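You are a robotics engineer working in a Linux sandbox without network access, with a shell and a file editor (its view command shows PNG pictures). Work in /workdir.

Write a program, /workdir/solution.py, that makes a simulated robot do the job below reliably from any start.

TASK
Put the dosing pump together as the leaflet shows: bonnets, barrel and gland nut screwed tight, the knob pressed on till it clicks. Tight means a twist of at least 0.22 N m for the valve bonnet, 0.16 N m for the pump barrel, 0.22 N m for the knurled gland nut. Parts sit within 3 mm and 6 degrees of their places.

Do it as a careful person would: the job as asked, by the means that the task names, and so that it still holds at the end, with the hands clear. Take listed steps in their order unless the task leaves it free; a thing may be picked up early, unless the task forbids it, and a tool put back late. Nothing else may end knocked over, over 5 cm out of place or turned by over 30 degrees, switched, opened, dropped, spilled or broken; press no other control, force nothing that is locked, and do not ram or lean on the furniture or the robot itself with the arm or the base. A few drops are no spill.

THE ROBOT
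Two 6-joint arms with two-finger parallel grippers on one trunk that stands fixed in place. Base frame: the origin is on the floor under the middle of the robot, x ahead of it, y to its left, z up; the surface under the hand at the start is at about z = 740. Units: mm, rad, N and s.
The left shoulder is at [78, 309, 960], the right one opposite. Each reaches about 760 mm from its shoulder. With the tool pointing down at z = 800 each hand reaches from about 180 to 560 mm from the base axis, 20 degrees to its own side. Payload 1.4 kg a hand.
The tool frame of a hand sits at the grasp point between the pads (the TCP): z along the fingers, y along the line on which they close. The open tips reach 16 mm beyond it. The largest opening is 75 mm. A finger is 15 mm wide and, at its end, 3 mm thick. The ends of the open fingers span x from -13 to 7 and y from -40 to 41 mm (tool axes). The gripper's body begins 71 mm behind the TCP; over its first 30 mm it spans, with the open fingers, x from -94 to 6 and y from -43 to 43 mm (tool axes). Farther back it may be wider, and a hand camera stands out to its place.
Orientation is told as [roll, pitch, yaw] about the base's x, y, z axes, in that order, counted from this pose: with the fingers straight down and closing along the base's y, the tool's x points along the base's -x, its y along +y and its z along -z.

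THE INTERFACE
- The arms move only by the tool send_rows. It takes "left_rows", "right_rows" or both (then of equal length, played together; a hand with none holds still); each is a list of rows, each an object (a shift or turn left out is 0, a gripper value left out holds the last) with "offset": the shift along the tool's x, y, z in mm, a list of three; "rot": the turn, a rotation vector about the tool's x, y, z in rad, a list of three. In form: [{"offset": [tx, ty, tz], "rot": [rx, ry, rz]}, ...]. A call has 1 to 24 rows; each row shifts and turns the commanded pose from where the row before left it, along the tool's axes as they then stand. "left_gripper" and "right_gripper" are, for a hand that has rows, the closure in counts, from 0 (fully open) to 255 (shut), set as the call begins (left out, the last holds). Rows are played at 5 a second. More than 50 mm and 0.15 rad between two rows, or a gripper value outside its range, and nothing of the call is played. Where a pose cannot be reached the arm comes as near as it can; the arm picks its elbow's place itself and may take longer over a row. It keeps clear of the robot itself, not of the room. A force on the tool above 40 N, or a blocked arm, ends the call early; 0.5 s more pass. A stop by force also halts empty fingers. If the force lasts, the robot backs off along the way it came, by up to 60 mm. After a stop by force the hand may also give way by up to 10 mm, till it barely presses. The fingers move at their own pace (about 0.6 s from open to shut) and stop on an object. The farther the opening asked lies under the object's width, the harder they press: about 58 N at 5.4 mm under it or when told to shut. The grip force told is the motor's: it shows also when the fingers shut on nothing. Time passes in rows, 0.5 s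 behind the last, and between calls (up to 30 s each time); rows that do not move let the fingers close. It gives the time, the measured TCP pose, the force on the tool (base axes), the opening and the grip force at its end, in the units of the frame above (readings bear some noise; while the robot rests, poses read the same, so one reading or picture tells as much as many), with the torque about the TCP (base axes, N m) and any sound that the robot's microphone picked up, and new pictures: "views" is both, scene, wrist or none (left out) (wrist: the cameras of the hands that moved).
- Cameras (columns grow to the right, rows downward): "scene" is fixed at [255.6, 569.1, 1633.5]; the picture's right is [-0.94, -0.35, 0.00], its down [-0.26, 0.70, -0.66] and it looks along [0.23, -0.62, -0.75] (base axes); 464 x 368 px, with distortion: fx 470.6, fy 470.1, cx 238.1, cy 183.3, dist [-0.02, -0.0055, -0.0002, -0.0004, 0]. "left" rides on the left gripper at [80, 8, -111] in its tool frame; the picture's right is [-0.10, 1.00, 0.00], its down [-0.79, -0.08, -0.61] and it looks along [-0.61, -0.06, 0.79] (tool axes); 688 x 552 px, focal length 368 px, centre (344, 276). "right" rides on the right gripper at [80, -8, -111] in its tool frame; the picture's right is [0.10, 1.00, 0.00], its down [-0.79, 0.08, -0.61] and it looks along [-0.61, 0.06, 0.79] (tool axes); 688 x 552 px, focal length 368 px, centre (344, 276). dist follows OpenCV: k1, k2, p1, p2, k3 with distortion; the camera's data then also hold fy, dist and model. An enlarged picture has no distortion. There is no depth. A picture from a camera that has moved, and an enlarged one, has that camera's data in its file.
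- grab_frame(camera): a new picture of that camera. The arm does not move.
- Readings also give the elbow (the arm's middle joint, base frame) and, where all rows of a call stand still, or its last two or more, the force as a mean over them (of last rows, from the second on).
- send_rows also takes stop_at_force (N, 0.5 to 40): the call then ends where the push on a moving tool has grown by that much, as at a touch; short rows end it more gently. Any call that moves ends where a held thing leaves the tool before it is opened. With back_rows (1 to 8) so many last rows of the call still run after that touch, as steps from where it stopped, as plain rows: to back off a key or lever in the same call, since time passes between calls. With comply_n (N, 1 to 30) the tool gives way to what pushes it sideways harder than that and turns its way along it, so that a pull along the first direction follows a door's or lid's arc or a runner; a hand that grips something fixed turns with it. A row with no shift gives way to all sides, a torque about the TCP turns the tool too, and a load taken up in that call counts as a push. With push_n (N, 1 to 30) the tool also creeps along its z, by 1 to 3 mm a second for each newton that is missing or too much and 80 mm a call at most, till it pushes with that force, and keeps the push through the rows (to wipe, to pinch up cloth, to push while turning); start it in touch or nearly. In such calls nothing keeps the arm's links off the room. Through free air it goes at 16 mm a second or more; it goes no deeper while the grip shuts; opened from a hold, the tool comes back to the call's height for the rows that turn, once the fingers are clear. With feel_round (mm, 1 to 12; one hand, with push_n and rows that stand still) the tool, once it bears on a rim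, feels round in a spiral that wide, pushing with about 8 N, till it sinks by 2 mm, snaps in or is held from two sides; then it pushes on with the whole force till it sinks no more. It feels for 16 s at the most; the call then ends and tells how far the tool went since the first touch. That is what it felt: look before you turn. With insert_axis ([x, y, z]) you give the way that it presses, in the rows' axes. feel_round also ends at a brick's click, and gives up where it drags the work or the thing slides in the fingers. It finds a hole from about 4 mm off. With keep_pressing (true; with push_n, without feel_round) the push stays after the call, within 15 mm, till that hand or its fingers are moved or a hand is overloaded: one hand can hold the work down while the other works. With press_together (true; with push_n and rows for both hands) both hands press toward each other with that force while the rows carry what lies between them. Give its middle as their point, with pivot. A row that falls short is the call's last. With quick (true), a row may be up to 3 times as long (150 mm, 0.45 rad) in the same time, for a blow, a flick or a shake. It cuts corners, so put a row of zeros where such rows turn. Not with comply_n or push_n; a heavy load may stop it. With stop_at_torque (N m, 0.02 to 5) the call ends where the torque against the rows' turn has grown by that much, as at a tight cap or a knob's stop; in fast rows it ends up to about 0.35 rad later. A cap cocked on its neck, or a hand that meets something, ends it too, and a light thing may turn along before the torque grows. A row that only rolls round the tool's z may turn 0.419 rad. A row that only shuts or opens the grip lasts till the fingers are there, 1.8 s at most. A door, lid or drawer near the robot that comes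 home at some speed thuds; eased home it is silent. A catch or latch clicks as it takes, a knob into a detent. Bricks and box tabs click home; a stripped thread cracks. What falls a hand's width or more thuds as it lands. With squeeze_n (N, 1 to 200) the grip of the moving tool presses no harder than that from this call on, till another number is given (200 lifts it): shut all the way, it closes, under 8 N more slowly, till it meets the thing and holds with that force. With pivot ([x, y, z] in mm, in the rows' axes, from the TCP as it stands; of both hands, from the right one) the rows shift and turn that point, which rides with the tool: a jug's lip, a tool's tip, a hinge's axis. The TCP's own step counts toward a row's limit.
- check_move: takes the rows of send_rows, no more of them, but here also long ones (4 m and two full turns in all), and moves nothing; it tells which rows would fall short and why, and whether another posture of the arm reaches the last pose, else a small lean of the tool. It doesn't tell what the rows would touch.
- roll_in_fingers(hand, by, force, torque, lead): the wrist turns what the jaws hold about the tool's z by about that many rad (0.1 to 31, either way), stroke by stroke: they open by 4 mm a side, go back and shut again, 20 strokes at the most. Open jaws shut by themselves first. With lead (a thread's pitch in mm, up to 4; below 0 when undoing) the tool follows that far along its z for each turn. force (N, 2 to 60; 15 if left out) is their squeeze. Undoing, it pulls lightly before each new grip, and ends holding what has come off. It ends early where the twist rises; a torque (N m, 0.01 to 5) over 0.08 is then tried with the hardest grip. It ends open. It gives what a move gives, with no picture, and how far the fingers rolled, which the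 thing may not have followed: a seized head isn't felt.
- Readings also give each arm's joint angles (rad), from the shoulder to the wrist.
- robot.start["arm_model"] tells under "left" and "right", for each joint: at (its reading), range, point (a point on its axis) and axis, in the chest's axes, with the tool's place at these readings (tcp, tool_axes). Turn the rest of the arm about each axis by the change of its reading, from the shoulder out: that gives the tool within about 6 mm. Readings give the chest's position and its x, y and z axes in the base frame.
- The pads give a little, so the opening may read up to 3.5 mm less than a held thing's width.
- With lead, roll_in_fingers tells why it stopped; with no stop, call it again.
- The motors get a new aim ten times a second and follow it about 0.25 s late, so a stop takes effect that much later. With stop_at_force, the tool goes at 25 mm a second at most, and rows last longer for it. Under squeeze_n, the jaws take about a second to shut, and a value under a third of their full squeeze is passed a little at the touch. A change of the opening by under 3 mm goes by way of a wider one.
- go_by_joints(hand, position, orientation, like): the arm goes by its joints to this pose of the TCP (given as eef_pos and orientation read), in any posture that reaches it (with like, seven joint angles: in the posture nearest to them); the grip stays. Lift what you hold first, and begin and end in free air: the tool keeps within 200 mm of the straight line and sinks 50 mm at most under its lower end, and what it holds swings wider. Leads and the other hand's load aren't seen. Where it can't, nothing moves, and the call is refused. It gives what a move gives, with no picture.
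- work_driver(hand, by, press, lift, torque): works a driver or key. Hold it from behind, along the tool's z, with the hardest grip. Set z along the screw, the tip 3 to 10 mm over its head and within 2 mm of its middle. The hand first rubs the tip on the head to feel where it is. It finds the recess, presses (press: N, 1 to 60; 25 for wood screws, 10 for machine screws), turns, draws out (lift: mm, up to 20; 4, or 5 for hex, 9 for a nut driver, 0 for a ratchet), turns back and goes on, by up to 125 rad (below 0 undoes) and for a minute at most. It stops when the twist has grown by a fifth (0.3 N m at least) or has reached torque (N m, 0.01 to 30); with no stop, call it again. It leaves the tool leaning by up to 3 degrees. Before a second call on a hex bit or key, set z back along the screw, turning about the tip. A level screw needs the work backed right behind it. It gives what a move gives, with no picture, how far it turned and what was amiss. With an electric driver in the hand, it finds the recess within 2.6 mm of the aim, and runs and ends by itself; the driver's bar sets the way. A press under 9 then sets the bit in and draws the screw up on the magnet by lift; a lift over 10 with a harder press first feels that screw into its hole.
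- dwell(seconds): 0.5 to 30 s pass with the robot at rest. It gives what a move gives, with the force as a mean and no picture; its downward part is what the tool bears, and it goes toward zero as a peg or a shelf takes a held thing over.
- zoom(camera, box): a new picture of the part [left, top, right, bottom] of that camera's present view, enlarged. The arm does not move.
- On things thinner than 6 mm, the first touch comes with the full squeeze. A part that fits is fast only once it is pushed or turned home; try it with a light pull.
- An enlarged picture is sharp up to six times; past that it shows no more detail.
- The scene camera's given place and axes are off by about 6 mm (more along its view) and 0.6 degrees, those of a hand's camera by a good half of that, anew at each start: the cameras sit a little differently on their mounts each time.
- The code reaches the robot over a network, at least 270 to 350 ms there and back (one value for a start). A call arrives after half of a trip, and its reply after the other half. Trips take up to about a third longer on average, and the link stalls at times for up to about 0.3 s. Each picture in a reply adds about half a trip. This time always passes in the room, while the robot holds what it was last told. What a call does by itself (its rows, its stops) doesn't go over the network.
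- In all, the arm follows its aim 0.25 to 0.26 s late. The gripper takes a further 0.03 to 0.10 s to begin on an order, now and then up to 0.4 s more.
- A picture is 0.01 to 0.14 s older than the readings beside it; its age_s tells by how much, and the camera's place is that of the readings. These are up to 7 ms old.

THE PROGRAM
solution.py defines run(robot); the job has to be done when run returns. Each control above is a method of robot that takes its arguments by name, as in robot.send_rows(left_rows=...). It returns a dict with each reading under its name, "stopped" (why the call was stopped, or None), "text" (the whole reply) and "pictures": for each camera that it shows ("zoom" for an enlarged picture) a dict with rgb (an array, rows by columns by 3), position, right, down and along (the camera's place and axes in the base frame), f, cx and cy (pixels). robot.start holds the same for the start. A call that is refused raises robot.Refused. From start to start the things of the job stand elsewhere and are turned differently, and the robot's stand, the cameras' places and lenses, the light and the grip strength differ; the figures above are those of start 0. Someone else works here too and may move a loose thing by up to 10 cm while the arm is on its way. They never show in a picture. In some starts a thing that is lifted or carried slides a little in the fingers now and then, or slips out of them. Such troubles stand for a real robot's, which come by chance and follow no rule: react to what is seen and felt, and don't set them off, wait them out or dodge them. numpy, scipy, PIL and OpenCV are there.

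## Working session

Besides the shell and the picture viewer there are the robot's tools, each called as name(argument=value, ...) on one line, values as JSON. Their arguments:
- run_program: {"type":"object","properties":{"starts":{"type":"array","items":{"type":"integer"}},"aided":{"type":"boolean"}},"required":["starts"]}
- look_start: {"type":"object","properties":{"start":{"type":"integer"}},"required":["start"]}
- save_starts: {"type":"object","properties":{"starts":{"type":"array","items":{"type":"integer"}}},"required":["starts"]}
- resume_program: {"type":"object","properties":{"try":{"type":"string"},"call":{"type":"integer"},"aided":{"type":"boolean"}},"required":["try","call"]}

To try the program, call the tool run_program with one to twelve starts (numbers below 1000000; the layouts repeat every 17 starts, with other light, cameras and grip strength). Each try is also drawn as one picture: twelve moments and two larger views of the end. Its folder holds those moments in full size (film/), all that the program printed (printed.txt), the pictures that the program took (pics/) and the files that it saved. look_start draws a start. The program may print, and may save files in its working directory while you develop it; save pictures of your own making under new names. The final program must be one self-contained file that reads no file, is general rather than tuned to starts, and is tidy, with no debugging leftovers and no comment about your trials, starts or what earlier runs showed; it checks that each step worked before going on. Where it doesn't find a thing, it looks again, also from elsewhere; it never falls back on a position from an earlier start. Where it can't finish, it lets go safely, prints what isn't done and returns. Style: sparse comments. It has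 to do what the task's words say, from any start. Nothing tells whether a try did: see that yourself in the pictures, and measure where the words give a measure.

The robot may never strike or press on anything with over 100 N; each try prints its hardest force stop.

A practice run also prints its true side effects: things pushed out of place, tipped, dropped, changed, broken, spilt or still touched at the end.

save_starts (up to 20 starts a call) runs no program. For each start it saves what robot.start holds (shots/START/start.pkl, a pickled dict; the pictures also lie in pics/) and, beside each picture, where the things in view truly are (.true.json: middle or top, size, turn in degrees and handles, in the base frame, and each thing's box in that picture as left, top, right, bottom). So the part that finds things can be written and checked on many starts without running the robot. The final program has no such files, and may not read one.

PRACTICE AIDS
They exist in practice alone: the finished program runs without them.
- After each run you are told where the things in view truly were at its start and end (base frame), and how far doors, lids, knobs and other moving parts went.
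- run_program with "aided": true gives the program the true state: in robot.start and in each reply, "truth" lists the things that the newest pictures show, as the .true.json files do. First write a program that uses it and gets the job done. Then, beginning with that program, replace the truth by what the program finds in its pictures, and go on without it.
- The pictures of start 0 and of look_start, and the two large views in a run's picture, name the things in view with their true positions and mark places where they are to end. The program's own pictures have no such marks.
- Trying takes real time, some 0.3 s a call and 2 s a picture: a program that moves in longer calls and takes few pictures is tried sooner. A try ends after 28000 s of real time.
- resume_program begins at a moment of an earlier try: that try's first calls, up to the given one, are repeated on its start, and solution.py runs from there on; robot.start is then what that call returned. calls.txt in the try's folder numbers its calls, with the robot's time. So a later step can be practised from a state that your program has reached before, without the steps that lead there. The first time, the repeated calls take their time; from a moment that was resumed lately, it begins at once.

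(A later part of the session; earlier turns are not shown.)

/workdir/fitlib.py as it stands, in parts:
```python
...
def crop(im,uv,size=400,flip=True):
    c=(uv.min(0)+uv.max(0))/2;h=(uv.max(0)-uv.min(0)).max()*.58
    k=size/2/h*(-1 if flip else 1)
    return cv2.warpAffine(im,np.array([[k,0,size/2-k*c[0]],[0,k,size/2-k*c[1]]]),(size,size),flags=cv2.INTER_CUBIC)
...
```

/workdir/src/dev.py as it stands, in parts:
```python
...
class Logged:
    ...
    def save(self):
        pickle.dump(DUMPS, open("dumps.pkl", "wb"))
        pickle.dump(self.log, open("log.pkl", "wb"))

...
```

run_program(starts=[111,112,113,114,115])

```text
start 111: the program ran to its end; ended at 1675 s after 516 calls; force stops 0; side effects: none; picture: runs/039_start111/film.png
truly, at the start (base frame, mm): valve seat middle [375.0, 286.0, 748.0], turned 92.0 degrees; poppet middle [362.0, 175.0, 755.0], turned 103.0 degrees; valve spring middle [535.0, 148.0, 766.0], turned 13.0 degrees; valve seat middle [610.0, 293.0, 748.0], turned 155.0 degrees; poppet middle [676.0, 157.0, 755.0], turned -136.0 degrees; valve spring middle [432.0, 137.0, 748.0], turned -117.0 degrees; seal ring middle [354.0, 99.0, 744.0], turned 173.0 degrees; piston middle [341.0, -214.0, 792.0], turned 167.0 degrees; guide bush middle [581.0, -177.0, 748.0], turned -19.0 degrees; valve bonnet middle [602.0, 91.0, 775.0], turned -133.0 degrees; valve bonnet middle [633.0, -22.0, 775.0], turned 177.0 degrees; pump barrel middle [437.0, -311.0, 780.0], turned -96.0 degrees; knurled gland nut middle [482.0, -452.0, 752.0], turned 164.0 degrees; rod knob middle [378.0, -98.0, 751.0], turned 109.0 degrees
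truly, at the end (base frame, mm): valve seat middle [485.0, 27.0, 796.0], turned 61.0 degrees; poppet middle [485.0, 27.0, 806.0], turned 91.0 degrees; valve spring middle [486.0, 26.0, 822.0], turned -1.0 degrees; seal ring middle [485.0, -50.0, 798.0], turned 148.0 degrees; piston middle [485.0, -50.0, 854.0], turned 179.0 degrees; guide bush middle [485.0, -49.0, 863.0], turned -9.0 degrees; valve bonnet middle [485.0, 28.0, 818.0], turned -152.0 degrees; valve bonnet middle [485.0, -128.0, 818.0], turned 169.0 degrees; pump barrel middle [485.0, -50.0, 823.0], turned -65.0 degrees; knurled gland nut middle [485.0, -50.0, 863.0], turned -160.0 degrees; rod knob middle [484.0, -49.0, 907.0], turned 106.0 degrees
Trying again: the seat doesn't go in.
The pump is assembled.

start 112: the program ran to its end; ended at 1641 s after 518 calls; force stops 0; side effects: none; picture: runs/039_start112/film.png
truly, at the start (base frame, mm): valve seat middle [325.0, -59.0, 748.0], turned 170.0 degrees; poppet middle [541.0, -82.0, 755.0], turned 12.0 degrees; valve spring middle [587.0, -7.0, 748.0], turned 113.0 degrees; valve seat middle [360.0, -131.0, 748.0], turned -45.0 degrees; poppet middle [395.0, 8.0, 755.0], turned -46.0 degrees; valve spring middle [477.0, 339.0, 748.0], turned 171.0 degrees; seal ring middle [626.0, -205.0, 744.0], turned 143.0 degrees; piston middle [336.0, -373.0, 792.0], turned 168.0 degrees; guide bush middle [570.0, -278.0, 748.0], turned 99.0 degrees; valve bonnet middle [615.0, 124.0, 775.0], turned 120.0 degrees; valve bonnet middle [429.0, -277.0, 775.0], turned 44.0 degrees; pump barrel middle [600.0, -109.0, 780.0], turned 14.0 degrees; knurled gland nut middle [561.0, -447.0, 752.0], turned -111.0 degrees; rod knob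 middle [355.0, -246.0, 751.0], turned 146.0 degrees
truly, at the end (base frame, mm): valve seat middle [484.0, 27.0, 796.0], turned 150.0 degrees; poppet middle [484.0, 27.0, 806.0], turned -51.0 degrees; valve spring middle [483.0, 27.0, 822.0], turned 47.0 degrees; seal ring middle [485.0, -50.0, 798.0], turned 151.0 degrees; guide bush middle [485.0, -50.0, 863.0], turned 125.0 degrees; valve bonnet middle [485.0, 28.0, 818.0], turned 96.0 degrees; valve bonnet middle [485.0, -128.0, 818.0], turned 51.0 degrees; pump barrel middle [485.0, -50.0, 823.0], turned 15.0 degrees; knurled gland nut middle [485.0, -50.0, 863.0], turned -73.0 degrees; rod knob middle [484.0, -49.0, 907.0], turned 166.0 degrees
Trying again: the seat was moved.
The pump is assembled.

start 113: the program ran to its end; ended at 1501 s after 462 calls; force stops 0; side effects: none; picture: runs/039_start113/film.png
truly, at the start (base frame, mm): valve seat middle [376.0, 535.0, 748.0], turned 172.0 degrees; poppet middle [258.0, 100.0, 755.0], turned -163.0 degrees; valve spring middle [342.0, 308.0, 748.0], turned 12.0 degrees; valve seat middle [526.0, 261.0, 748.0], turned -59.0 degrees; poppet middle [247.0, 215.0, 755.0], turned -125.0 degrees; valve spring middle [560.0, 467.0, 748.0], turned -163.0 degrees; seal ring middle [496.0, -217.0, 744.0], turned 3.0 degrees; piston middle [537.0, 41.0, 792.0], turned 22.0 degrees; guide bush middle [593.0, 219.0, 748.0], turned -9.0 degrees; valve bonnet middle [612.0, 513.0, 775.0], turned -171.0 degrees; valve bonnet middle [578.0, 366.0, 775.0], turned -49.0 degrees; pump barrel middle [317.0, 119.0, 780.0], turned 78.0 degrees; knurled gland nut middle [475.0, -78.0, 752.0], turned 140.0 degrees; rod knob middle [522.0,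 150.0, 751.0], turned -149.0 degrees
truly, at the end (base frame, mm): piston middle [435.0, 200.0, 854.0], turned 26.0 degrees; guide bush middle [436.0, 200.0, 863.0], turned 16.0 degrees; valve bonnet middle [435.0, 278.0, 818.0], turned 156.0 degrees; valve bonnet middle [435.0, 122.0, 818.0], turned -89.0 degrees; pump barrel middle [435.0, 200.0, 823.0], turned 92.0 degrees; knurled gland nut middle [435.0, 200.0, 863.0], turned 158.0 degrees; rod knob middle [436.0, 199.0, 907.0], turned -92.0 degrees
Trying again: the barrel fell from the fingers.
The pump is assembled.

start 114: the program ran to its end; ended at 1634 s after 509 calls; force stops 0; side effects: none; picture: runs/039_start114/film.png
truly, at the start (base frame, mm): valve seat middle [308.0, 111.0, 748.0], turned 119.0 degrees; poppet middle [407.0, 145.0, 755.0], turned -107.0 degrees; valve spring middle [423.0, 108.0, 748.0], turned 152.0 degrees; valve seat middle [571.0, -88.0, 748.0], turned -20.0 degrees; poppet middle [544.0, 65.0, 755.0], turned 120.0 degrees; valve spring middle [360.0, 137.0, 748.0], turned 53.0 degrees; seal ring middle [293.0, -154.0, 744.0], turned 105.0 degrees; piston middle [607.0, -152.0, 792.0], turned 168.0 degrees; guide bush middle [632.0, -15.0, 748.0], turned -2.0 degrees; valve bonnet middle [335.0, 331.0, 775.0], turned 136.0 degrees; valve bonnet middle [743.0, 151.0, 775.0], turned -138.0 degrees; pump barrel middle [561.0, -241.0, 780.0], turned 115.0 degrees; knurled gland nut middle [454.0, -225.0, 752.0], turned -111.0 degrees; rod knob middle [543.0, -158.0, 751.0], turned 101.0 degrees
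truly, at the end (base frame, mm): seal ring middle [485.0, 0.0, 798.0], turned 133.0 degrees; piston middle [485.0, 0.0, 854.0], turned -170.0 degrees; guide bush middle [484.0, -1.0, 863.0], turned -26.0 degrees; valve bonnet middle [485.0, 78.0, 818.0], turned 93.0 degrees; valve bonnet middle [485.0, -78.0, 818.0], turned 165.0 degrees; pump barrel middle [485.0, 0.0, 823.0], turned 143.0 degrees; knurled gland nut middle [485.0, 0.0, 863.0], turned -102.0 degrees; rod knob middle [484.0, 0.0, 907.0], turned 164.0 degrees
The pump is assembled.

start 115: the program ran to its end; ended at 1766 s after 546 calls; force stops 0; side effects: none; picture: runs/039_start115/film.png
truly, at the start (base frame, mm): valve seat middle [343.0, -7.0, 748.0], turned 120.0 degrees; poppet middle [628.0, 22.0, 755.0], turned -131.0 degrees; valve spring middle [364.0, 199.0, 748.0], turned -29.0 degrees; valve seat middle [421.0, -8.0, 748.0], turned 96.0 degrees; poppet middle [752.0, 365.0, 755.0], turned 82.0 degrees; valve spring middle [657.0, 263.0, 748.0], turned -173.0 degrees; seal ring middle [442.0, 67.0, 744.0], turned 9.0 degrees; piston middle [506.0, -261.0, 792.0], turned -172.0 degrees; guide bush middle [578.0, -215.0, 748.0], turned -140.0 degrees; valve bonnet middle [409.0, 288.0, 775.0], turned 1.0 degrees; valve bonnet middle [399.0, 140.0, 775.0], turned 112.0 degrees; pump barrel middle [408.0, -305.0, 780.0], turned 101.0 degrees; knurled gland nut middle [409.0, -79.0, 752.0], turned -34.0 degrees; rod knob middle [650.0, 168.0, 751.0], turned 0.0 degrees
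truly, at the end (base frame, mm): piston middle [535.0, 51.0, 854.0], turned -140.0 degrees; guide bush middle [535.0, 51.0, 863.0], turned -113.0 degrees; valve bonnet middle [535.0, 128.0, 818.0], turned -25.0 degrees; valve bonnet middle [535.0, -28.0, 818.0], turned 82.0 degrees; pump barrel middle [535.0, 50.0, 823.0], turned 129.0 degrees; knurled gland nut middle [535.0, 50.0, 863.0], turned -22.0 degrees; rod knob middle [535.0, 50.0, 907.0], turned -15.0 degrees
Trying again: the barrel was moved.
The pump is assembled.
```

```bash
cd /workdir && python - <<'E'
from PIL import Image
import glob
ims=[]
for s in range(106,116):
    f=glob.glob(f'runs/03[89]_start{s}/film.png')[0]
    im=Image.open(f).convert('RGB').crop((68,600,572,1000))
    ims.append(im)
W,H=ims[0].size
M=Image.new('RGB',(W*4,H*3))
for i,im in enumerate(ims): M.paste(im,((i%4)*W,(i//4)*H))
M.save('v/ends.png')
E
cmp solution.py runs/039_start115/solution.py && cmp solution.py runs/038_start106/solution.py && echo same; cat runs/03[89]_*/printed.txt; ls runs/039_start111/pics | wc -l
```

```text
same
Trying again: the nut fell from the fingers.
The pump is assembled.
The pump is assembled.
Trying again: the seat was moved.
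The pump is assembled.
The pump is assembled.
The pump is assembled.
Trying again: the seat doesn't go in.
The pump is assembled.
Trying again: the seat was moved.
The pump is assembled.
Trying again: the barrel fell from the fingers.
The pump is assembled.
The pump is assembled.
Trying again: the barrel was moved.
The pump is assembled.
172
```

View /workdir/v/ends.png

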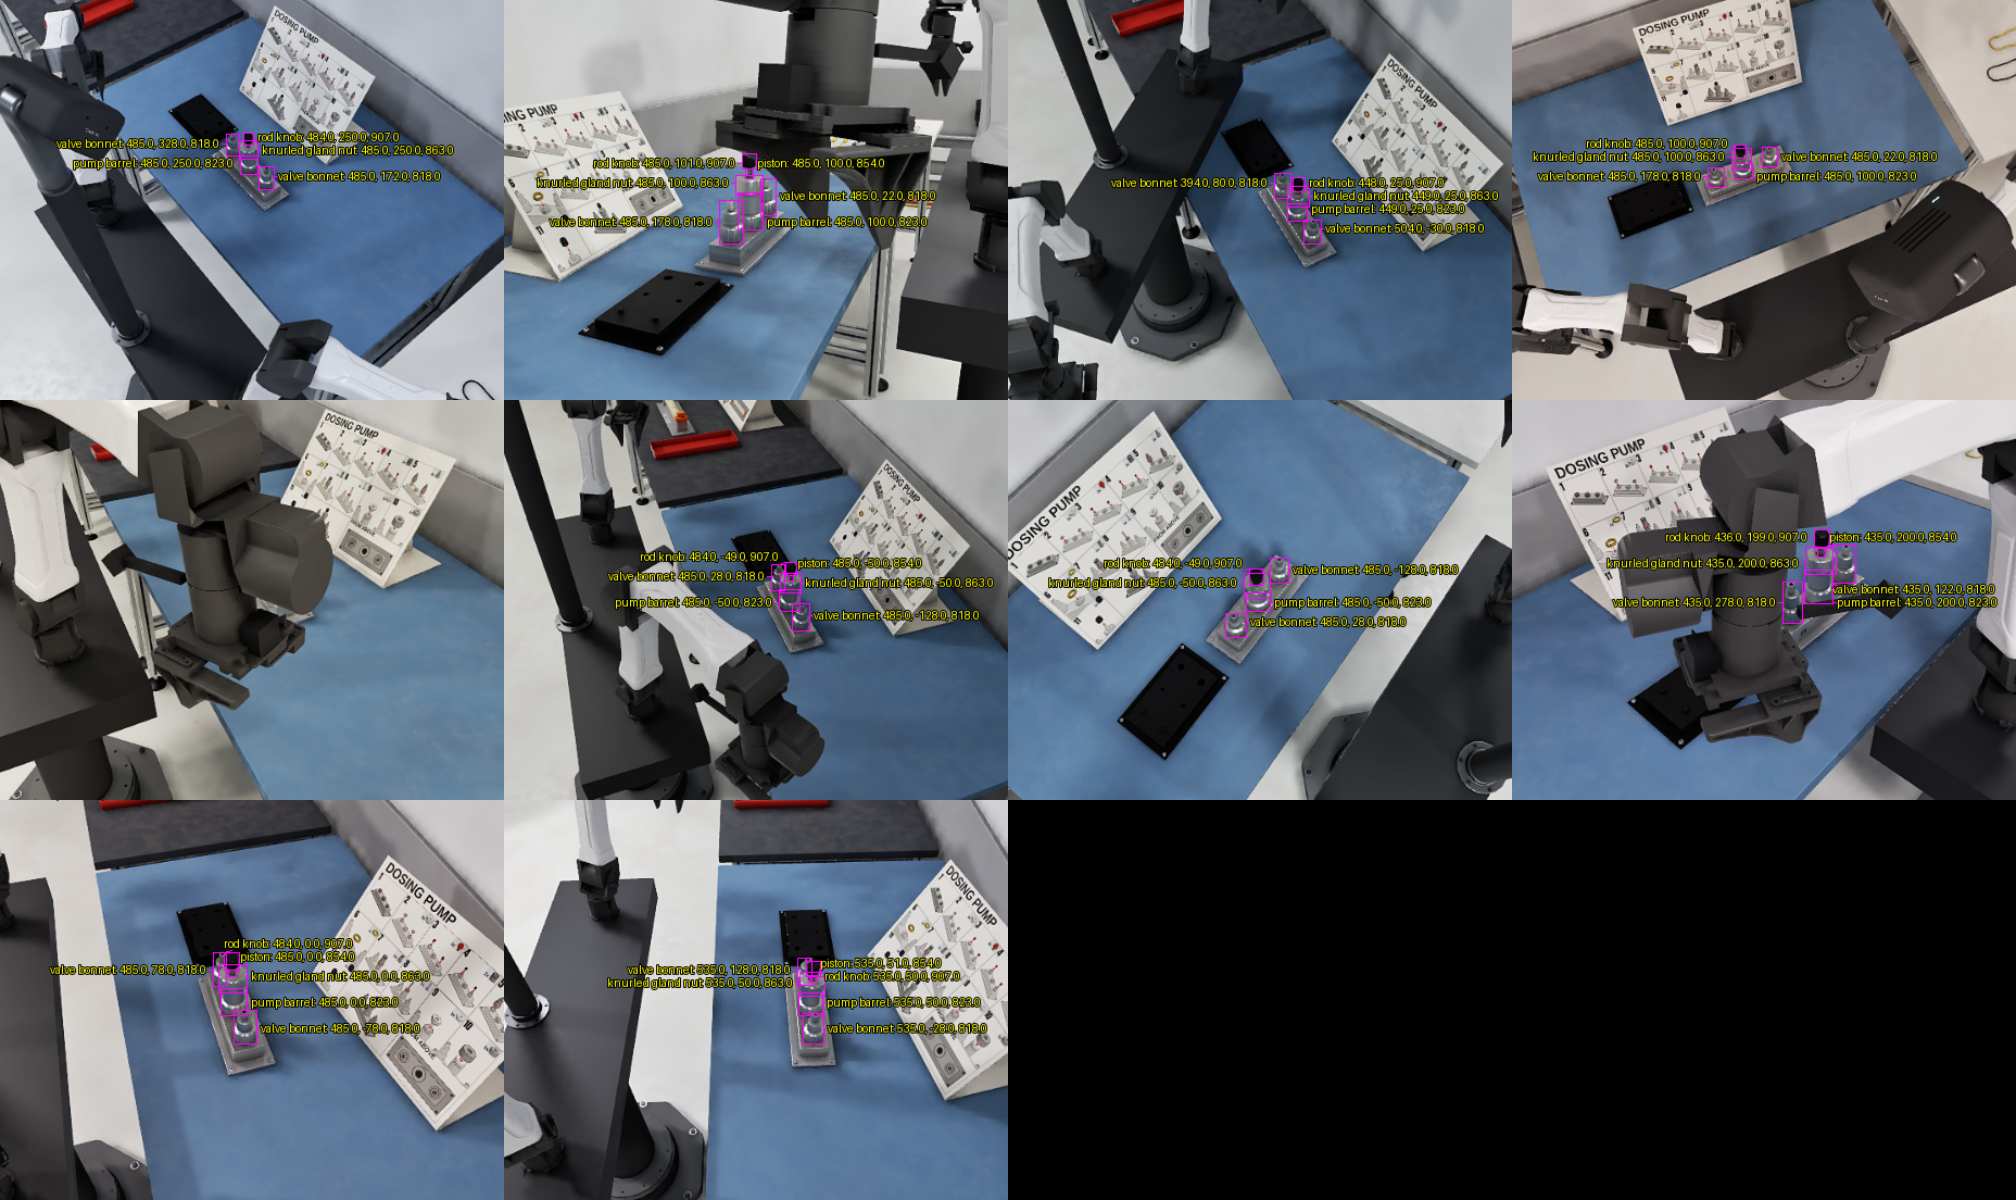

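```bash
cd /workdir && cat m2.py; ls runs/038_start110/pics | tail -6; ls runs/039_start113/pics | tail -6; ls runs/039_start111/pics | head -80 | tr '\n' ' '; tail -3 runs/038_start110/calls.txt
```

```text
import sys,glob,cv2,numpy as np,json
run,lo,hi,cols,w=sys.argv[1],int(sys.argv[2]),int(sys.argv[3]),int(sys.argv[4]),int(sys.argv[5])
kind=sys.argv[6] if len(sys.argv)>6 else ''
fs=[f for f in sorted(glob.glob(f'runs/{run}/pics/*{kind}.png')) if lo<=int(f.split('/')[-1][:3])<=hi]
h=int(w*.8); T=[]
for f in fs:
    im=cv2.resize(cv2.imread(f),(w,h),interpolation=cv2.INTER_AREA); cv2.putText(im,f.split('/')[-1][:-4],(3,14),0,.5,(0,255,255),1); T.append(im)
T+=[T[0]*0]*(-len(T)%cols)
cv2.imwrite('v/a.png',np.vstack([np.hstack(T[i:i+cols]) for i in range(0,len(T),cols)]))
500_right.json
500_right.png
506_right.json
506_right.png
514_right.json
514_right.png
501_left.json
501_left.png
507_left.json
507_left.png
514_left.json
514_left.png
000_left.json 000_left.png 000_right.json 000_right.png 000_scene.json 000_scene.png 005_right.json 005_right.png 007_zoom.json 007_zoom.png 008_right.json 008_right.png 009_right.json 009_right.png 011_right.json 011_right.png 012_right.json 012_right.png 014_right.json 014_right.png 017_left.json 017_left.png 018_zoom.json 018_zoom.png 019_left.json 019_left.png 021_left.json 021_left.png 022_left.json 022_left.png 024_left.json 024_left.png 025_left.json 025_left.png 027_left.json 027_left.png 029_zoom.json 029_zoom.png 030_left.json 030_left.png 032_zoom.json 032_zoom.png 036_right.json 036_right.png 038_zoom.json 038_zoom.png 041_left.json 041_left.png 042_zoom.json 042_zoom.png 043_left.json 043_left.png 045_zoom.json 045_zoom.png 049_left.json 049_left.png 057_left.json 057_left.png 064_left.json 064_left.png 070_left.json 070_left.png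 080_left.json 080_left.png 084_left.json 084_left.png 091_left.json 091_left.png 097_left.json 097_left.png 101_left.json 101_left.png 112_left.json 112_left.png 118_left.json 118_left.png 122_left.json 122_left.png 129_left.json 129_left.png 460 1504.5 s send_rows
461 1505.7 s go_by_joints
462 1510.5 s send_rows
```

```bash
cd /workdir && sed -n 1860,2425p solution.py | head -330
```

```text
            points.append(apply(arm.pose, part_points(*arm.load)))
        if points:
            look = arm.close_up(np.vstack(points), 12)
            self.observe(arm, look)
        return look

    def hover(self, arm, T, thing=None, **options):
        """Come slowly down to a pose over a thing and look; the way further down is then rehearsed."""
        arm.tilt = arm.lean_in(T)
        self.go(arm, arm.tipped(shifted(T, RUN_UP * UP), 2 * arm.tilt), still=0, **options)
        arm.anchor()
        arm.follow(arm.line(arm.tipped(T, arm.tilt)), 2, 1, still=3, views="wrist")
        return self.inspect(arm, thing)

    def back_off(self):
        """Rise clear of wherever a step went wrong."""
        for arm in self.arms:
            if arm not in self.parked:
                if arm.load is None:
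                    arm.send(still=3, opening=min(75, round(arm.width) + 12))
                for _ in range(8):
                    if clearances(arm.pose, outline(arm, round(arm.width)), self.solids()).min() > 14:
                        break
                    T = arm.rig.tool(raised(arm, arm.q, arm.pose[2, 3] + 20, 0), arm.sense)
                    arm.follow(arm.line(T), 7, 5, still=0)
                arm.command = None


Hold = namedtuple("Hold", "cost arm load heading tilt opening")
DRAG = 70
SPOTS = np.array([[x, y, TABLE] for x in range(220, 570, 15) for y in range(-420, 421, 15)])


def headroom(shape, tilt=0):
    """How far the fingers rise to be well above a part that they were round."""
    return (shape.height - GRIP[shape.kind][0] if abs(np.sin(tilt)) < .5 else shape.radius) + 22


def widest_grip(shape, tilt):
    """The fingers may meet a lying part where it is thickest."""
    return GRIP[shape.kind][1] if abs(np.sin(tilt)) < .5 else round(2 * shape.radius)


class Handling(Cell):
    """Taking parts and setting them down."""

    def __init__(self, robot):
        super().__init__(robot)
        self.used = []

    def round_about(self, thing):
        """The solids other than a part itself and what it sits on."""
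        return self.solids(thing, *[t for t in self.scene.things if not t.loose and norm(level(t.middle - thing.middle)) < 10])

    def holds(self, thing, solids):
        """All ways in which an arm can take a part; those that were tried in vain cost more."""
        shape, tried = thing.shape, [hold for hold in self.used[:-1] if hold.load.shape is thing.shape]
        axes = [thing.axis] + [-thing.axis] * (thing.kind in ("spring", "ring"))
        ways = [(bearing(axis * side), side * np.arccos(axis[2])) for axis in axes for side in (1, -1)]
        if abs(thing.axis[2]) > .97:
            ways = [(None, np.pi * (thing.axis[2] < 0))]
        walls = [box for box in self.scene.boxes if box.top > thing.top and box.distance(thing.middle) < shape.radius + 8]
        brushed = [Box(solid.T, solid.half - [3, 3, 0]) if solid in walls else solid for solid in solids]
        for arm, (heading, tilt) in product(self.arms, ways):
            outward = bearing(thing.middle[:2] - arm.chain.base)
            turns = TURNS if heading is None else np.array([(heading - outward + np.pi) % (2 * np.pi) - np.pi])
            rise, opening = headroom(shape, tilt), widest_grip(shape, tilt) + 14
            for lean in LEANS:
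                load = held(shape, lean, GRIP[thing.kind][0], tilt)
                grips = [(0, load, solids)] + [(3, at_the_edge(load), brushed)] * bool(walls)
                for extra, load, around in grips + [(2, at_the_tips(load, lean), solids)] * int(lean >= rad(45)):
                    cost, best = best_heading(arm, load, thing.middle, rise, [opening], around, tilt, turns)
                    cost += sum(arm is old.arm and load.axis @ old.load.axis > .99 for old in tried)
                    cost += extra + .3 * (arm in self.parked) + .5 * abs(lean - rad(15))
                    if np.isfinite(cost):
                        yield Hold(cost, arm, load, best, tilt, opening)

    def holds_askew(self, thing):
        """Ways to take a lying part that the jaws can't meet squarely; they swing it round as they close."""
        shape, tilt, skews = thing.shape, np.arccos(thing.axis[2]), rad(np.arange(-90, 91, 6.))
        for arm, side, lean, opening in product(self.arms, (1, -1), LEANS[LEANS >= 0], (45, 60, 75)):
            load, headings = held(shape, lean, shape.height / 2 - 8, side * tilt), bearing(side * thing.axis) + skews
            T = carrying(load, thing.middle, headings, side * tilt)
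            cost = effort(arm, T, headroom(shape, tilt), [opening], self.solids()) + 4 * np.abs(skews)
            if np.isfinite(cost.min()):
                yield Hold(cost.min(), arm, load, headings[cost.argmin()], side * tilt, opening)

    def best_hold(self, holds, middle, rise, solids, care=1, tilt=0, turns=TURNS):
        """The hold that also suits setting the part down at a place, with the cost of both."""
        best = np.inf, None
        for hold in sorted(holds, key=lambda hold: hold.cost):
            lean = (slant(hold.load) - tilt + np.pi) % (2 * np.pi) - np.pi
            cost = hold.cost + care * ramp(abs(lean), rad(28), rad(48)) ** 2
            if cost < best[0] and -.8 < lean < 1.4:
                width = GRIP[hold.load.shape.kind][1] + 9
                cost += best_heading(hold.arm, hold.load, middle, rise, [width], solids, tilt, turns)[0]
                best = cheapest([best, (cost, hold)])
        return best

    def free_spots(self, shape, solids):
        """Places with room round them that aren't behind the pump, those far from the table's edge first."""
        room = np.min([solid.distance(SPOTS + 5 * UP) for solid in solids], 0) - shape.radius
        inland, (x, y, _) = self.scene.inland(SPOTS), self.scene.pump[:3, 3]
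        value = np.minimum(room, 50) + .5 * np.minimum(inland, 150) - .1 * norm(SPOTS - [310, y / 2, TABLE], axis=1)
        fit = (room > 22) & (inland > 20) & (SPOTS[:, 0] < x + 30)
        return SPOTS[peaks(SPOTS, np.where(fit, value, -np.inf), 60, 9, -np.inf)]

    def settings(self, holds, solids, upright):
        """Ways to set a part down on the table: the cost, the hold, the place of its middle, its tilt and headings."""
        shape = holds[0].load.shape
        ways = [(4 * (shape.kind == "poppet"), 0, TURNS)]
        if not upright:
            ways += [(2, TIPPING[shape.kind], TURNS)] if shape.kind in TIPPING else []
            ways += [(0, side * LYING.get(shape.kind, np.pi / 2), rad([turn]))
                     for turn in (0, -30, 30, -65, 65, -105, 105) for side in (1, -1)]
        for spot, (extra, tilt, turns) in product(self.free_spots(shape, solids), ways):
            middle = spot + shape.rest(tilt) * UP
            cost, hold = self.best_hold(holds, middle, HOVER, solids, 1, tilt, turns)
            if np.isfinite(cost):
                yield cost + extra + 4 * ramp(self.scene.inland(spot), 150, 20) ** 2, hold, middle, tilt, turns

    def take(self, thing, hold):
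        _, arm, load, heading, tilt, opening = hold
        askew = heading - bearing(thing.axis)
        self.used.append(hold)
        above = shifted(carrying(load, thing.middle, heading, tilt), headroom(thing.shape, tilt) * UP)
        look = self.hover(arm, above, thing, opening=opening, squeeze_n=200)
        if thing not in self.scene.things:
            raise Trouble(f"the {thing.kind} was moved")
        if not look.shows(thing) and self.scene.in_plain_view(look, thing):
            self.scene.forget(thing)
            raise Lost(thing.kind, thing.middle, "isn't where it was")
        if abs(np.sin(tilt)) > .2:
            heading = bearing(thing.axis) + askew
        T = carrying(load, thing.middle, heading, tilt)
        if headroom(thing.shape, tilt) > 45:
            arm.carry_on([shifted(T, 14 * UP)], 4, still=2)
        for attempt, trim in enumerate(arm.approaches(shifted(T, 18 * UP))):
            arm.carry_on([T], 3, trim, still=3)
            off = norm(arm.pose[:3, 3] - T[:3, 3])
            if off < 3 + .6 * attempt or off > 9:
                break
        if off > 5.5:
            raise Trouble(f"the fingers don't get round the {thing.kind}")
        arm.send(still=5, opening=0)
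        axis, T = T[:3, :3] @ load.axis, arm.pose
        under = [t for t in self.solids(thing) if t not in self.round_about(thing)]
        self.scene.forget(thing)
        if not GRIP[thing.kind][1] - 5 < arm.width < opening - 11:
            raise Lost(thing.kind, thing.middle, "didn't come between the fingers")
        arm.load = Load(thing.shape, apply(inv(T), thing.middle) * [1, 0, 1], unit(axis @ T[:3, :3] * [1, 0, 1]))
        rise = max([25] + [t.top + HOVER - thing.bottom[2] for t in under])
        with suppress(Stopped):
            arm.follow(arm.line(shifted(T, rise * UP)), 8, 4)
            if arm.pose[2, 3] < T[2, 3] + rise / 2 and norm(arm.reply[arm.hand + "_ft_force"]) < 8:
                arm.carry_on([shifted(T, rise * UP)], 8, still=2)
        if arm.pose[2, 3] < T[2, 3] + rise / 3:
            arm.release(opening)
            self.fixtures.append(thing.middle)
            raise Lost(thing.kind, thing.middle, "doesn't lift")

    def lower(self, arm, goal, rise, solids, within, tries, tilt=0, turns=TURNS):
        """Bring the load down; `goal` gives the place of its middle for each height left. Returns how far off it ends."""
        shape, middle, axis = arm.load
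        cost, heading = best_heading(arm, arm.load, goal(0), rise, [round(arm.width) + 9], solids, tilt, turns)
        if np.isinf(cost):
            raise Misheld(f"the {shape.kind} is held so that it can't get to its place")

        def at(height, twist=0):
            T = carrying(arm.load, goal(height), heading + twist, tilt)
            return arm.tipped(T, arm.tilt * max(0, 1 + (height - rise) / min(rise, RUN_UP)))

        def behind(height):
            return norm(apply(arm.pose, arm.foot) - apply(at(height), arm.foot))

        def aside():
            return norm(level(apply(arm.pose, arm.foot) - apply(at(rise), arm.foot)))

        self.hover(arm, carrying(arm.load, goal(rise), heading, tilt))
        if norm(arm.load.axis - axis) > .12 or norm(arm.load.middle - middle) > 7:
            raise Trouble(f"the {shape.kind} has slid in the fingers")
        for attempt, trim in enumerate(arm.approaches(at(rise + 12), aside() > 2.5 * within)):
            arm.carry_on([at(rise - 4), at(rise - 10)], 1.7, trim, still=3)
            if aside() < within * (1 + attempt / 5):
                break
        else:
            raise Misheld(f"the {shape.kind} doesn't come over its place")
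        heights = [rise - RUN_UP] * int(rise > RUN_UP)
        if rise > RUN_UP + 24:
            for height, speed in ((max(rise - HOVER - 14, 25), 2), (23, 3)):
                arm.carry_on([at(h) for h in heights + [height]], speed, still=2)
                heights = []
                if behind(height) > 8:
                    arm.carry_on([at(height, twist) for twist in (.12, -.12, 0)], 4, trim, still=2)
                if behind(height) > 10.5:
                    raise Trouble(f"the {shape.kind} catches on its way in")
            heights = [17]
        trim, aim = arm.trim, np.zeros(3)
        for _ in range(tries):
            arm.carry_on([shifted(at(height), aim) for height in heights + [-1.5]], 2, trim, still=3)
            left = apply(arm.pose, arm.load.middle) - goal(0)
            if not 4 < left[2] < 18:
                break
            heights, aim = [left[2] + 8, left[2] + 3], aim - .6 * level(left)
        return left

    def let_go(self, arm, tilt=0):
        """Open the fingers, rise and take a picture."""
        shape = arm.load.shape
        arm.release(max(GRIP[shape.kind][1], arm.width + 1) + 9)
        arm.follow(arm.line(shifted(arm.pose, headroom(shape, tilt) * UP)), 8, 4, still=4, views="wrist")

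    def set_down(self, arm, middle, tilt, turns):
        shape = arm.load.shape
        middle = middle + level(self.lower(arm, lambda height: middle + height * UP, HOVER, self.solids(), 4, 1, tilt, turns))
        if abs(tilt) < .6:
            thing = self.scene.thing(shape, np.r_[middle[:2], TABLE + shape.height / 2], UP, TABLE, 1.5 + 8 * tilt)
        else:
            thing = self.scene.thing(shape, middle, arm.pose[:3, :3] @ arm.load.axis, None, 2)
        self.scene.things.append(thing)
        self.let_go(arm, tilt)
        look = self.inspect(arm, thing)
        if thing.axis is not UP and not look.shows(thing):
            self.scene.forget(thing)
            raise Lost(shape.kind, middle, "doesn't lie as it was set down")

    def drag(self, thing):
        """Draw a part that is too far off to grip nearer, with a fingertip on it; a hand rolled on its side reaches further."""
        options, top = [], np.r_[thing.middle[:2], thing.top]
        for arm, lean, roll, swerve in product(self.arms, rad(np.arange(44, 72, 2)), rad([-100, -80, 80, 100]), (0, .4, -.4)):
            heading = bearing(top[:2] - arm.chain.base)
            R, tips = attitude(heading, lean) @ rot(roll * UP), hand_points(0)[:12]
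            tip = tips[(tips @ R[2]).argmin()]
            T, pull = pose(R, top + [2, 0, 0] @ rot(-heading * UP) - R @ tip), [-DRAG, 0, 0] @ rot(-(heading + swerve) * UP)
            cost = effort(arm, shifted(T, np.outer([0, .5, 1], pull) - 4 * UP), 25, [0], self.solids(thing)).max()
            room = min(solid.distance(thing.middle + np.outer([.5, 1], pull)).min() for solid in self.solids(thing))
            options.append((cost + 2 * lean + abs(swerve) + 9 * ramp(room - thing.shape.radius, 20, 0), arm, T, pull))
        cost, arm, T, pull = cheapest(options)
        if np.isfinite(cost):
            self.hover(arm, shifted(T, 25 * UP), thing, opening=0, squeeze_n=10)
            T = shifted(T, level(thing.middle - top))
            arm.carry_on([shifted(T, 6 * UP)], 3, still=2)
            arm.carry_on([T, shifted(T, -10 * UP), shifted(T, pull - 10 * UP)], 3, still=2)
            arm.follow(arm.line(shifted(arm.pose, 30 * UP)), 8, 4)

    def put_away(self, arm):
        """Set the load down wherever that is easiest."""
        for upright in (True, False):
            way = cheapest(self.settings([Hold(0, arm, arm.load, 0, 0, 0)], self.solids(), upright))
            if np.isfinite(way[0]):
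                return self.set_down(arm, *way[2:])
        raise Trouble(f"there is no place to set the {arm.load.shape.kind} down")


# Height of each part's bottom in the finished pump, and the part whose axis it is centred on.
PLACES = {"seat": (787.5, "port"), "poppet": (791, "seat"), "spring": (814, "poppet"), "bonnet": (783.3, "seat"),
          "ring": (794, "boss"), "barrel": (783.3, "ring"), "piston": (801.5, "barrel"), "bush": (856.3, "barrel"),
          "nut": (850.3, "barrel"), "knob": (896, "piston")}
# How far a part still goes down as it is screwed or pressed.
TRAVEL = {"bonnet": 8, "barrel": 8, "nut": 8, "knob": 5}
# Screwed parts: where the fingertips end, the width there, the twist asked for.
THREADS = {"bonnet": (8, 42, .22), "barrel": (42, 40, .16), "nut": (8, 50, .22)}
# The heights above their rest between which these parts go over from the barrel's axis to the rod's.
OVER_THE_ROD = {"bush": (24, 44), "nut": (13, 25)}
PITCH, SNUG, ROD = 4, rad(670), 898.5


class Assembly(Handling):
    """The leaflet's steps; a step is a kind of part and the port or boss that it belongs on."""

    def __init__(self, robot):
        super().__init__(robot)
        self.fitted, self.turned, self.done = {}, Counter(), set()
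        self.reachable, self.missing, self.unsure = [], [], False

    def sites(self, kind):
        return self.scene.of("port" if COUNT[kind] == 2 else "boss")

    def to_do(self):
        return [(kind, site) for kind in PLACES for site in self.sites(kind) if (kind, site) not in self.done]

    def unfinished(self):
        done = Counter(kind for kind, _ in self.done)
        return [kind for kind in PLACES for _ in range(COUNT[kind] - done[kind])]

    def stack(self, site):
        return [site] + [thing for (_, under), thing in self.fitted.items() if under is site]

    def goal(self, kind, site, height=0):
        """Where a part's middle is, so far above its rest; the bush and the nut start on the rod, which may lean."""
        bottom, under = PLACES[kind]
        base = self.fitted.get((under, site), site).middle
        if kind in OVER_THE_ROD:
            base = base + ramp(height, *OVER_THE_ROD[kind]) * (self.fitted.get(("piston", site), site).middle - base)
        return np.r_[base[:2], bottom + TRAVEL.get(kind, 0) + SHAPES[kind].height / 2 + height]

    def rise(self, kind, site):
        return max(thing.top for thing in self.stack(site)) + HOVER + SHAPES[kind].height / 2 - self.goal(kind, site)[2]

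    def direct(self, holds, kind, site, *but):
        return self.best_hold(holds, self.goal(kind, site), self.rise(kind, site), self.solids(*but, *self.stack(site)), 6)

    def relay(self, thing, holds, site):
        """The cheapest way by a free spot on the table: its cost, the first hold and how the part is set down."""
        solids, best = self.solids(thing), (np.inf,)
        for cost, hold, middle, tilt, turns in self.settings(holds, solids, thing.axis is UP) if holds else []:
            if cost + 1 < best[0]:
                turned = rot((bearing(middle[:2] - hold.arm.chain.base) + turns[0]) * UP)
                axis = UP if abs(tilt) < .6 else turned @ [np.sin(tilt), 0, np.cos(tilt)]
                there = Thing(World(), thing.shape, middle, axis, None, 1)
                rest = min(self.direct(self.holds(there, solids), thing.kind, site, thing)[0], 40 - 5 * axis[0])
                best = cheapest([best, (cost + rest, hold, middle, tilt, turns)])
                if best[0] < cheapest(holds).cost + (1.5 if thing.axis is UP else 9):
                    break
        return best

    def shift(self, thing, way):
        _, hold, *setting = way
        self.take(thing, hold)
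        self.set_down(hold.arm, *setting)

    def fetch(self, kind, site):
        """Take a part in a way that suits its place, moving it to a better spot first if need be."""
        others = [port for port in self.sites(kind) if port is not site and (kind, port) not in self.fitted]
        for _ in range(5):
            if not self.scene.loose(kind) and not any(self.search(kind) for _ in range(3)):
                raise Hopeless(f"a {kind} can't be found")
            thing = min(self.scene.loose(kind),
                        key=lambda t: norm(t.middle - site.middle) - sum(norm(t.middle - port.middle) for port in others))
            holds = list(self.holds(thing, self.round_about(thing)))
```

```bash
cd /workdir && sed -n 2190,2425p solution.py
```

```text
            if not holds and abs(thing.axis[2]) < .87:
                holds = list(self.holds_askew(thing))
            cost, hold = self.direct(holds, kind, site, thing)
            way = self.relay(thing, holds, site) if cost > 3 else (np.inf,)
            if np.isfinite(cost) and cost < way[0] + 2:
                return self.take(thing, hold)
            if np.isinf(way[0]):
                if thing.shape.height < 2 * thing.shape.radius:
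                    self.drag(thing)
                self.scene.forget(thing)
                raise Lost(kind, thing.middle, "can't be reached")
            self.shift(thing, way)
        raise Trouble(f"the {kind} can't be held as it has to go in")

    def clear_the_way(self):
        """Move the parts that the growing pump would shield while they can still be reached."""
        coming, gone = [], []
        for kind in PLACES:
            for thing in self.scene.loose(kind) if coming else []:
                if thing not in self.reachable and thing in self.scene.things:
                    self.reachable.append(thing)
                    later = self.solids(thing, *gone) + coming
                    if not any(hold.cost < 4 for hold in self.holds(thing, later)):
                        holds = list(self.holds(thing, self.solids(thing)))
                        if cheapest(holds)[0] < cheapest(self.holds(thing, later))[0] - 2:
                            way = self.relay(thing, holds, self.sites(kind)[0])
                            if np.isfinite(way[0]):
                                self.shift(thing, way)
            gone += self.scene.loose(kind)
            coming += [Thing(World(), SHAPES[kind], self.goal(kind, site), UP, None, 1)
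                       for site in self.sites(kind) if (kind, site) not in self.fitted]

    def expect(self, kind, site, down=0):
        """Take a part to be on the pump, so far below its rest; of the piston only the top of its rod shows."""
        if (kind, site) in self.fitted:
            self.scene.forget(self.fitted[kind, site])
        middle = self.goal(kind, site) - down * UP
        if kind == "piston":
            spread = 2 if ("bush", site) in self.fitted else 5
            thing = self.scene.thing(SHAPES["rod"], np.r_[middle[:2], ROD], UP, ROD - SHAPES["rod"].height / 2, spread)
        else:
            thing = self.scene.thing(SHAPES[kind], middle, UP, None, 2)
        thing.loose, self.fitted[kind, site] = False, thing
        self.scene.things.append(thing)
        return thing

    def sits(self, kind, site, down=0, arm=None):
        """Whether a part is in its place, by the arm's last picture or from other sides; None if it isn't seen at all."""
        thing, seen = self.expect(kind, site, down), None
        place = thing.middle.copy()
        for arm, T in chain([(arm, None)] * (arm is not None), self.viewpoints(place, rad(30), 3)):
            if T is not None:
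                self.look_from(arm, T)
            look = self.inspect(arm, thing)
            if look.shows(thing):
                seen = bool(kind == "piston" or norm(thing.middle - place) < 3 and look.tilt(thing) < rad(9))
                if seen:
                    break
        return seen

    def check(self, kind, site, arm=None):
        """Make sure that a part rests in its place; if it doesn't, it counts as loose again."""
        seen = self.sits(kind, site, 0, arm)
        if not seen:
            thing = self.fitted.pop((kind, site))
            self.done.discard((kind, site))
            if seen is None:
                self.scene.forget(thing)
                raise Lost(kind, thing.middle, "isn't on the pump")
            thing.loose = True
            raise Trouble(f"the {kind} doesn't sit right")

    def insert(self, kind, site):
        arm, solids = self.carrier, self.solids(*self.stack(site))
        arm.clicked = False
        left = self.lower(arm, lambda height: self.goal(kind, site, height), self.rise(kind, site), solids, 1.4, 3)
        if kind == "knob":
            return self.press(arm, site)
        if 2.5 < left[2] < 7:
            arm.push(2.5)
            arm.push(0)
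        if 2 < left[2] < 12:
            look = arm.look()
            self.observe(arm, look, True)
            left = apply(look.camera @ inv(arm.rig.mount), arm.load.middle) - self.goal(kind, site)
        if left[2] > {"ring": 3.5, "piston": 12}.get(kind, 4.5) or norm(left[:2]) > {"piston": 12}.get(kind, 6):
            raise Trouble(f"the {kind} doesn't go in")
        self.expect(kind, site)
        self.let_go(arm)
        self.check(kind, site, arm)

    def press(self, arm, site):
        """Press the knob on, harder and harder till it clicks."""
        for force in (4, 8, 12, 16, 20, 24):
            left = apply(arm.pose, arm.load.middle) - self.goal("knob", site)
            if arm.clicked or norm(left[:2]) > 6 or left[2] < -14:
                break
            with suppress(Stopped):
                arm.push(force)
        arm.push(0)
        if not arm.clicked and apply(arm.pose, arm.load.middle)[2] > self.goal("knob", site)[2] - 1:
            raise Trouble("the knob doesn't go on")
        thing = self.expect("knob", site, TRAVEL["knob"])
        self.let_go(arm)
        if not self.sits("knob", site, TRAVEL["knob"], arm) and not arm.clicked:
            self.scene.forget(self.fitted.pop(("knob", site)))
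            raise Lost("knob", thing.middle, "didn't click")

    def screw(self, kind, site):
        thing, (tips, width, twist) = self.fitted[kind, site], THREADS[kind]
        solids, rise, options = self.solids(*self.stack(site)), self.rise(kind, site) - tips + 7, []
        for arm, lean in product(self.arms, LEANS[LEANS >= 0]):
            load = held(thing.shape, lean, tips)
            first, last, entry = widest_stroke(arm, load, self.goal(kind, site) - 4 * UP, rise, width + 12, solids)
            options.append((last - first + .5 * lean + .3 * (arm in self.parked), arm, load, first, last, entry))
        _, arm, load, first, last, entry = cheapest(options)
        if first - last < .3:
            raise Trouble(f"there is no room to turn the {kind}")
        self.hover(arm, carrying(load, thing.middle + rise * UP, entry), thing, opening=width + 12, squeeze_n=30)
        start, heading, tight = (thing.middle + np.r_[site.middle[:2], thing.middle[2]]) / 2, entry, False
        arm.carry_on([carrying(load, start, heading)], 4)
        middle, before = start, self.turned[kind, site]
        while not tight and self.turned[kind, site] - before < 5.5 * np.pi:
            arm.follow(arm.rig.joints(carrying(load, middle, np.linspace(heading, first, 60)))[0], 35, 4, still=2)
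            arm.send(still=6, opening=0)
            angle, tight = self.stroke(arm, middle, first - last, twist, SNUG - self.turned[kind, site])
            gripped, heading = arm.width > width - 5, first - angle
            self.turned[kind, site] += angle * gripped
            sunk = (self.turned[kind, site] - before) * PITCH / 2 / np.pi
            middle = np.r_[start[:2], max(start[2] - sunk, self.goal(kind, site)[2] - TRAVEL[kind])]
            self.expect(kind, site, self.goal(kind, site)[2] - middle[2])
            arm.release(width + 12)
            if not gripped:
                raise Trouble(f"the fingers came off the {kind}")
        arm.follow(arm.rig.joints(carrying(load, middle, np.linspace(heading, entry, 60)))[0], 35, 4, still=0)
        arm.follow(arm.line(carrying(load, middle + rise * UP, entry)), 8, 4, still=4, views="wrist")
        arm.command = None
        home = self.sits(kind, site, TRAVEL[kind], arm) or self.turned[kind, site] > SNUG
        if not (tight and home):
            raise Trouble(f"the {kind} doesn't come tight in its place")

    def stroke(self, arm, middle, angle, twist, free):
        """Swing the shut hand clockwise round a part, in short steps beyond `free`; gives how far, and whether it is tight."""
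        start, width, aim, came = arm.pose, arm.width, 0, 0

        def swing(angles, **options):
            R = rot(np.multiply.outer(-angles, UP))
            sink = np.multiply.outer(1.5 + angles * PITCH / 2 / np.pi, UP)
            T = pose(R @ start[:3, :3], middle + R @ (start[:3, 3] - middle) - sink)
            with suppress(Stopped):
                arm.send(arm.lead(arm.rig.joints(T)[0]), **options)
            came = angles[-1] - rotvec(arm.pose[:3, :3] @ T[-1, :3, :3].T)[2]
            return came, arm.reply[arm.hand + "_wrist_torque"][2]

        while aim < angle - .01 and arm.width > width - 4:
            reach = min(np.clip(free - aim, rad(9), rad(88)), angle - aim)
            angles = np.linspace(aim, aim + reach, int(reach / rad(4)) + 2)[1:]
            came, torque = swing(angles, still=0, stop_at_torque=twist + .08)
            aim = angles[-1]
            if arm.reply["stopped"] or torque > twist:
                for aim in came + rad(np.arange(1.5, 7.6)):
                    came, torque = swing(np.array([aim]), still=2)
                    if torque > twist + .17:
                        return came, True
        return came, False

    def audit(self):
        """After a mishap at the pump, look whether the parts that lie open on it are still in their places."""
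        for (kind, site), thing in list(self.fitted.items()):
            if thing is self.stack(site)[-1] and kind not in TRAVEL:
                self.check(kind, site)
        self.unsure = False

    def advance(self, kind, site, regrip):
        """Do a step, from whatever state an earlier try of it has left."""
        if self.carrier and (regrip or self.missing or self.carrier.load.shape.kind != kind):
            self.put_away(self.carrier)
        while self.missing:
            self.search(*self.missing.pop())
        if self.unsure:
            self.audit()
        if (kind, site) not in self.fitted and not self.carrier and len(self.scene.of(kind)) < COUNT[kind]:
            with suppress(Trouble):
                self.check(kind, site)
        if (kind, site) not in self.fitted:
            if ("piston", site) in self.fitted:
                self.sits("piston", site)
            if not self.carrier:
                self.clear_the_way()
                self.fetch(kind, site)
            self.unsure = True
            self.insert(kind, site)
        if kind in THREADS:
            self.screw(kind, site)
        self.unsure = False
        self.done.add((kind, site))

    def assemble(self):
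        self.survey()
        self.missing = [(kind, None) for kind in PLACES for _ in range(COUNT[kind] - len(self.scene.of(kind)))]
        self.work()

    def work(self):
        failures, trouble = Counter(), None
        while self.to_do():
            step = self.to_do()[0]
            try:
                if trouble:
                    self.back_off()
                self.advance(*step, isinstance(trouble, Misheld) or failures[step] % 2 == 0)
                trouble, self.used = None, []
            except (Trouble, self.arms[0].robot.Refused) as mishap:
                trouble = mishap
                failures[step] += 1
                if isinstance(trouble, Lost):
                    self.missing.append((trouble.kind, trouble.place))
                if failures[step] > 9:
                    raise
                print(f"Trying again: {trouble}.")

    def withdraw(self):
        """Set down what is held, and take the hands clear."""
        for action in (self.back_off, lambda: self.carrier and self.put_away(self.carrier), self.back_off,
                       *[partial(self.park, arm) for arm in self.arms]):
            with suppress(Trouble, self.arms[0].robot.Refused):
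                action()


def run(robot):
    job = Assembly(robot)
    try:
        job.assemble()
    except Exception as trouble:
        print(f"Giving up: {trouble}.")
    job.withdraw()
    print("Not done: " + ", ".join(job.unfinished()) + "." if job.unfinished() else "The pump is assembled.")
```

```bash
cd /workdir && python - <<'E'
from PIL import Image, ImageDraw
import glob
ims=[]
for s in range(106,116):
    d=glob.glob(f'runs/03[89]_start{s}')[0]
    f=sorted(glob.glob(d+'/pics/*.png'))[-1]
    im=Image.open(f).convert('RGB').resize((480,385))
    ImageDraw.Draw(im).text((4,4),f"{s} {f.split('/')[-1]}",fill=(255,255,0))
    ims.append(im)
W,H=ims[0].size
M=Image.new('RGB',(W*4,H*3))
for i,im in enumerate(ims): M.paste(im,((i%4)*W,(i//4)*H))
M.save('v/ends2.png')
E
python m2.py 039_start111 49 160 5 380; grep -n "#" solution.py | cut -c1-170; grep -n "open(\|pickle\|truth\|import " solution.py
```

```text
135:# Outlines of the round parts: radius, height, strength of the rim there, strength of the wall that follows.
505:# Sections of a finger: tool z, near and far tool x, thickness.
613:    # Joint offsets, sag under the hand's weight, gear play, shift of the shoulder, tilt of the camera.
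1195:# How far each joint trails its command while it moves, and how much more for each metre of lever that it bears.
1425:# Where the fingertips end above a part's bottom, and the width between the pads there.
1428:# The tilt from which a part still falls back on its bottom, and the tilt with which it lies on its side.
1446:# The hand as the robot sees it when it keeps clear of itself: middles and radii.
1622:# Survey poses: distance and bearing from the shoulder, height, lean, turn of the heading.
2114:# Height of each part's bottom in the finished pump, and the part whose axis it is centred on.
2118:# How far a part still goes down as it is screwed or pressed.
2120:# Screwed parts: where the fingertips end, the width there, the twist asked for.
2122:# The heights above their rest between which these parts go over from the barrel's axis to the rod's.
6:from collections import Counter, namedtuple
7:from contextlib import suppress
8:from functools import lru_cache, partial
9:from itertools import chain, product
11:import numpy as np
12:import cv2
13:from scipy.linalg import block_diag
14:from scipy.spatial.transform import Rotation
```

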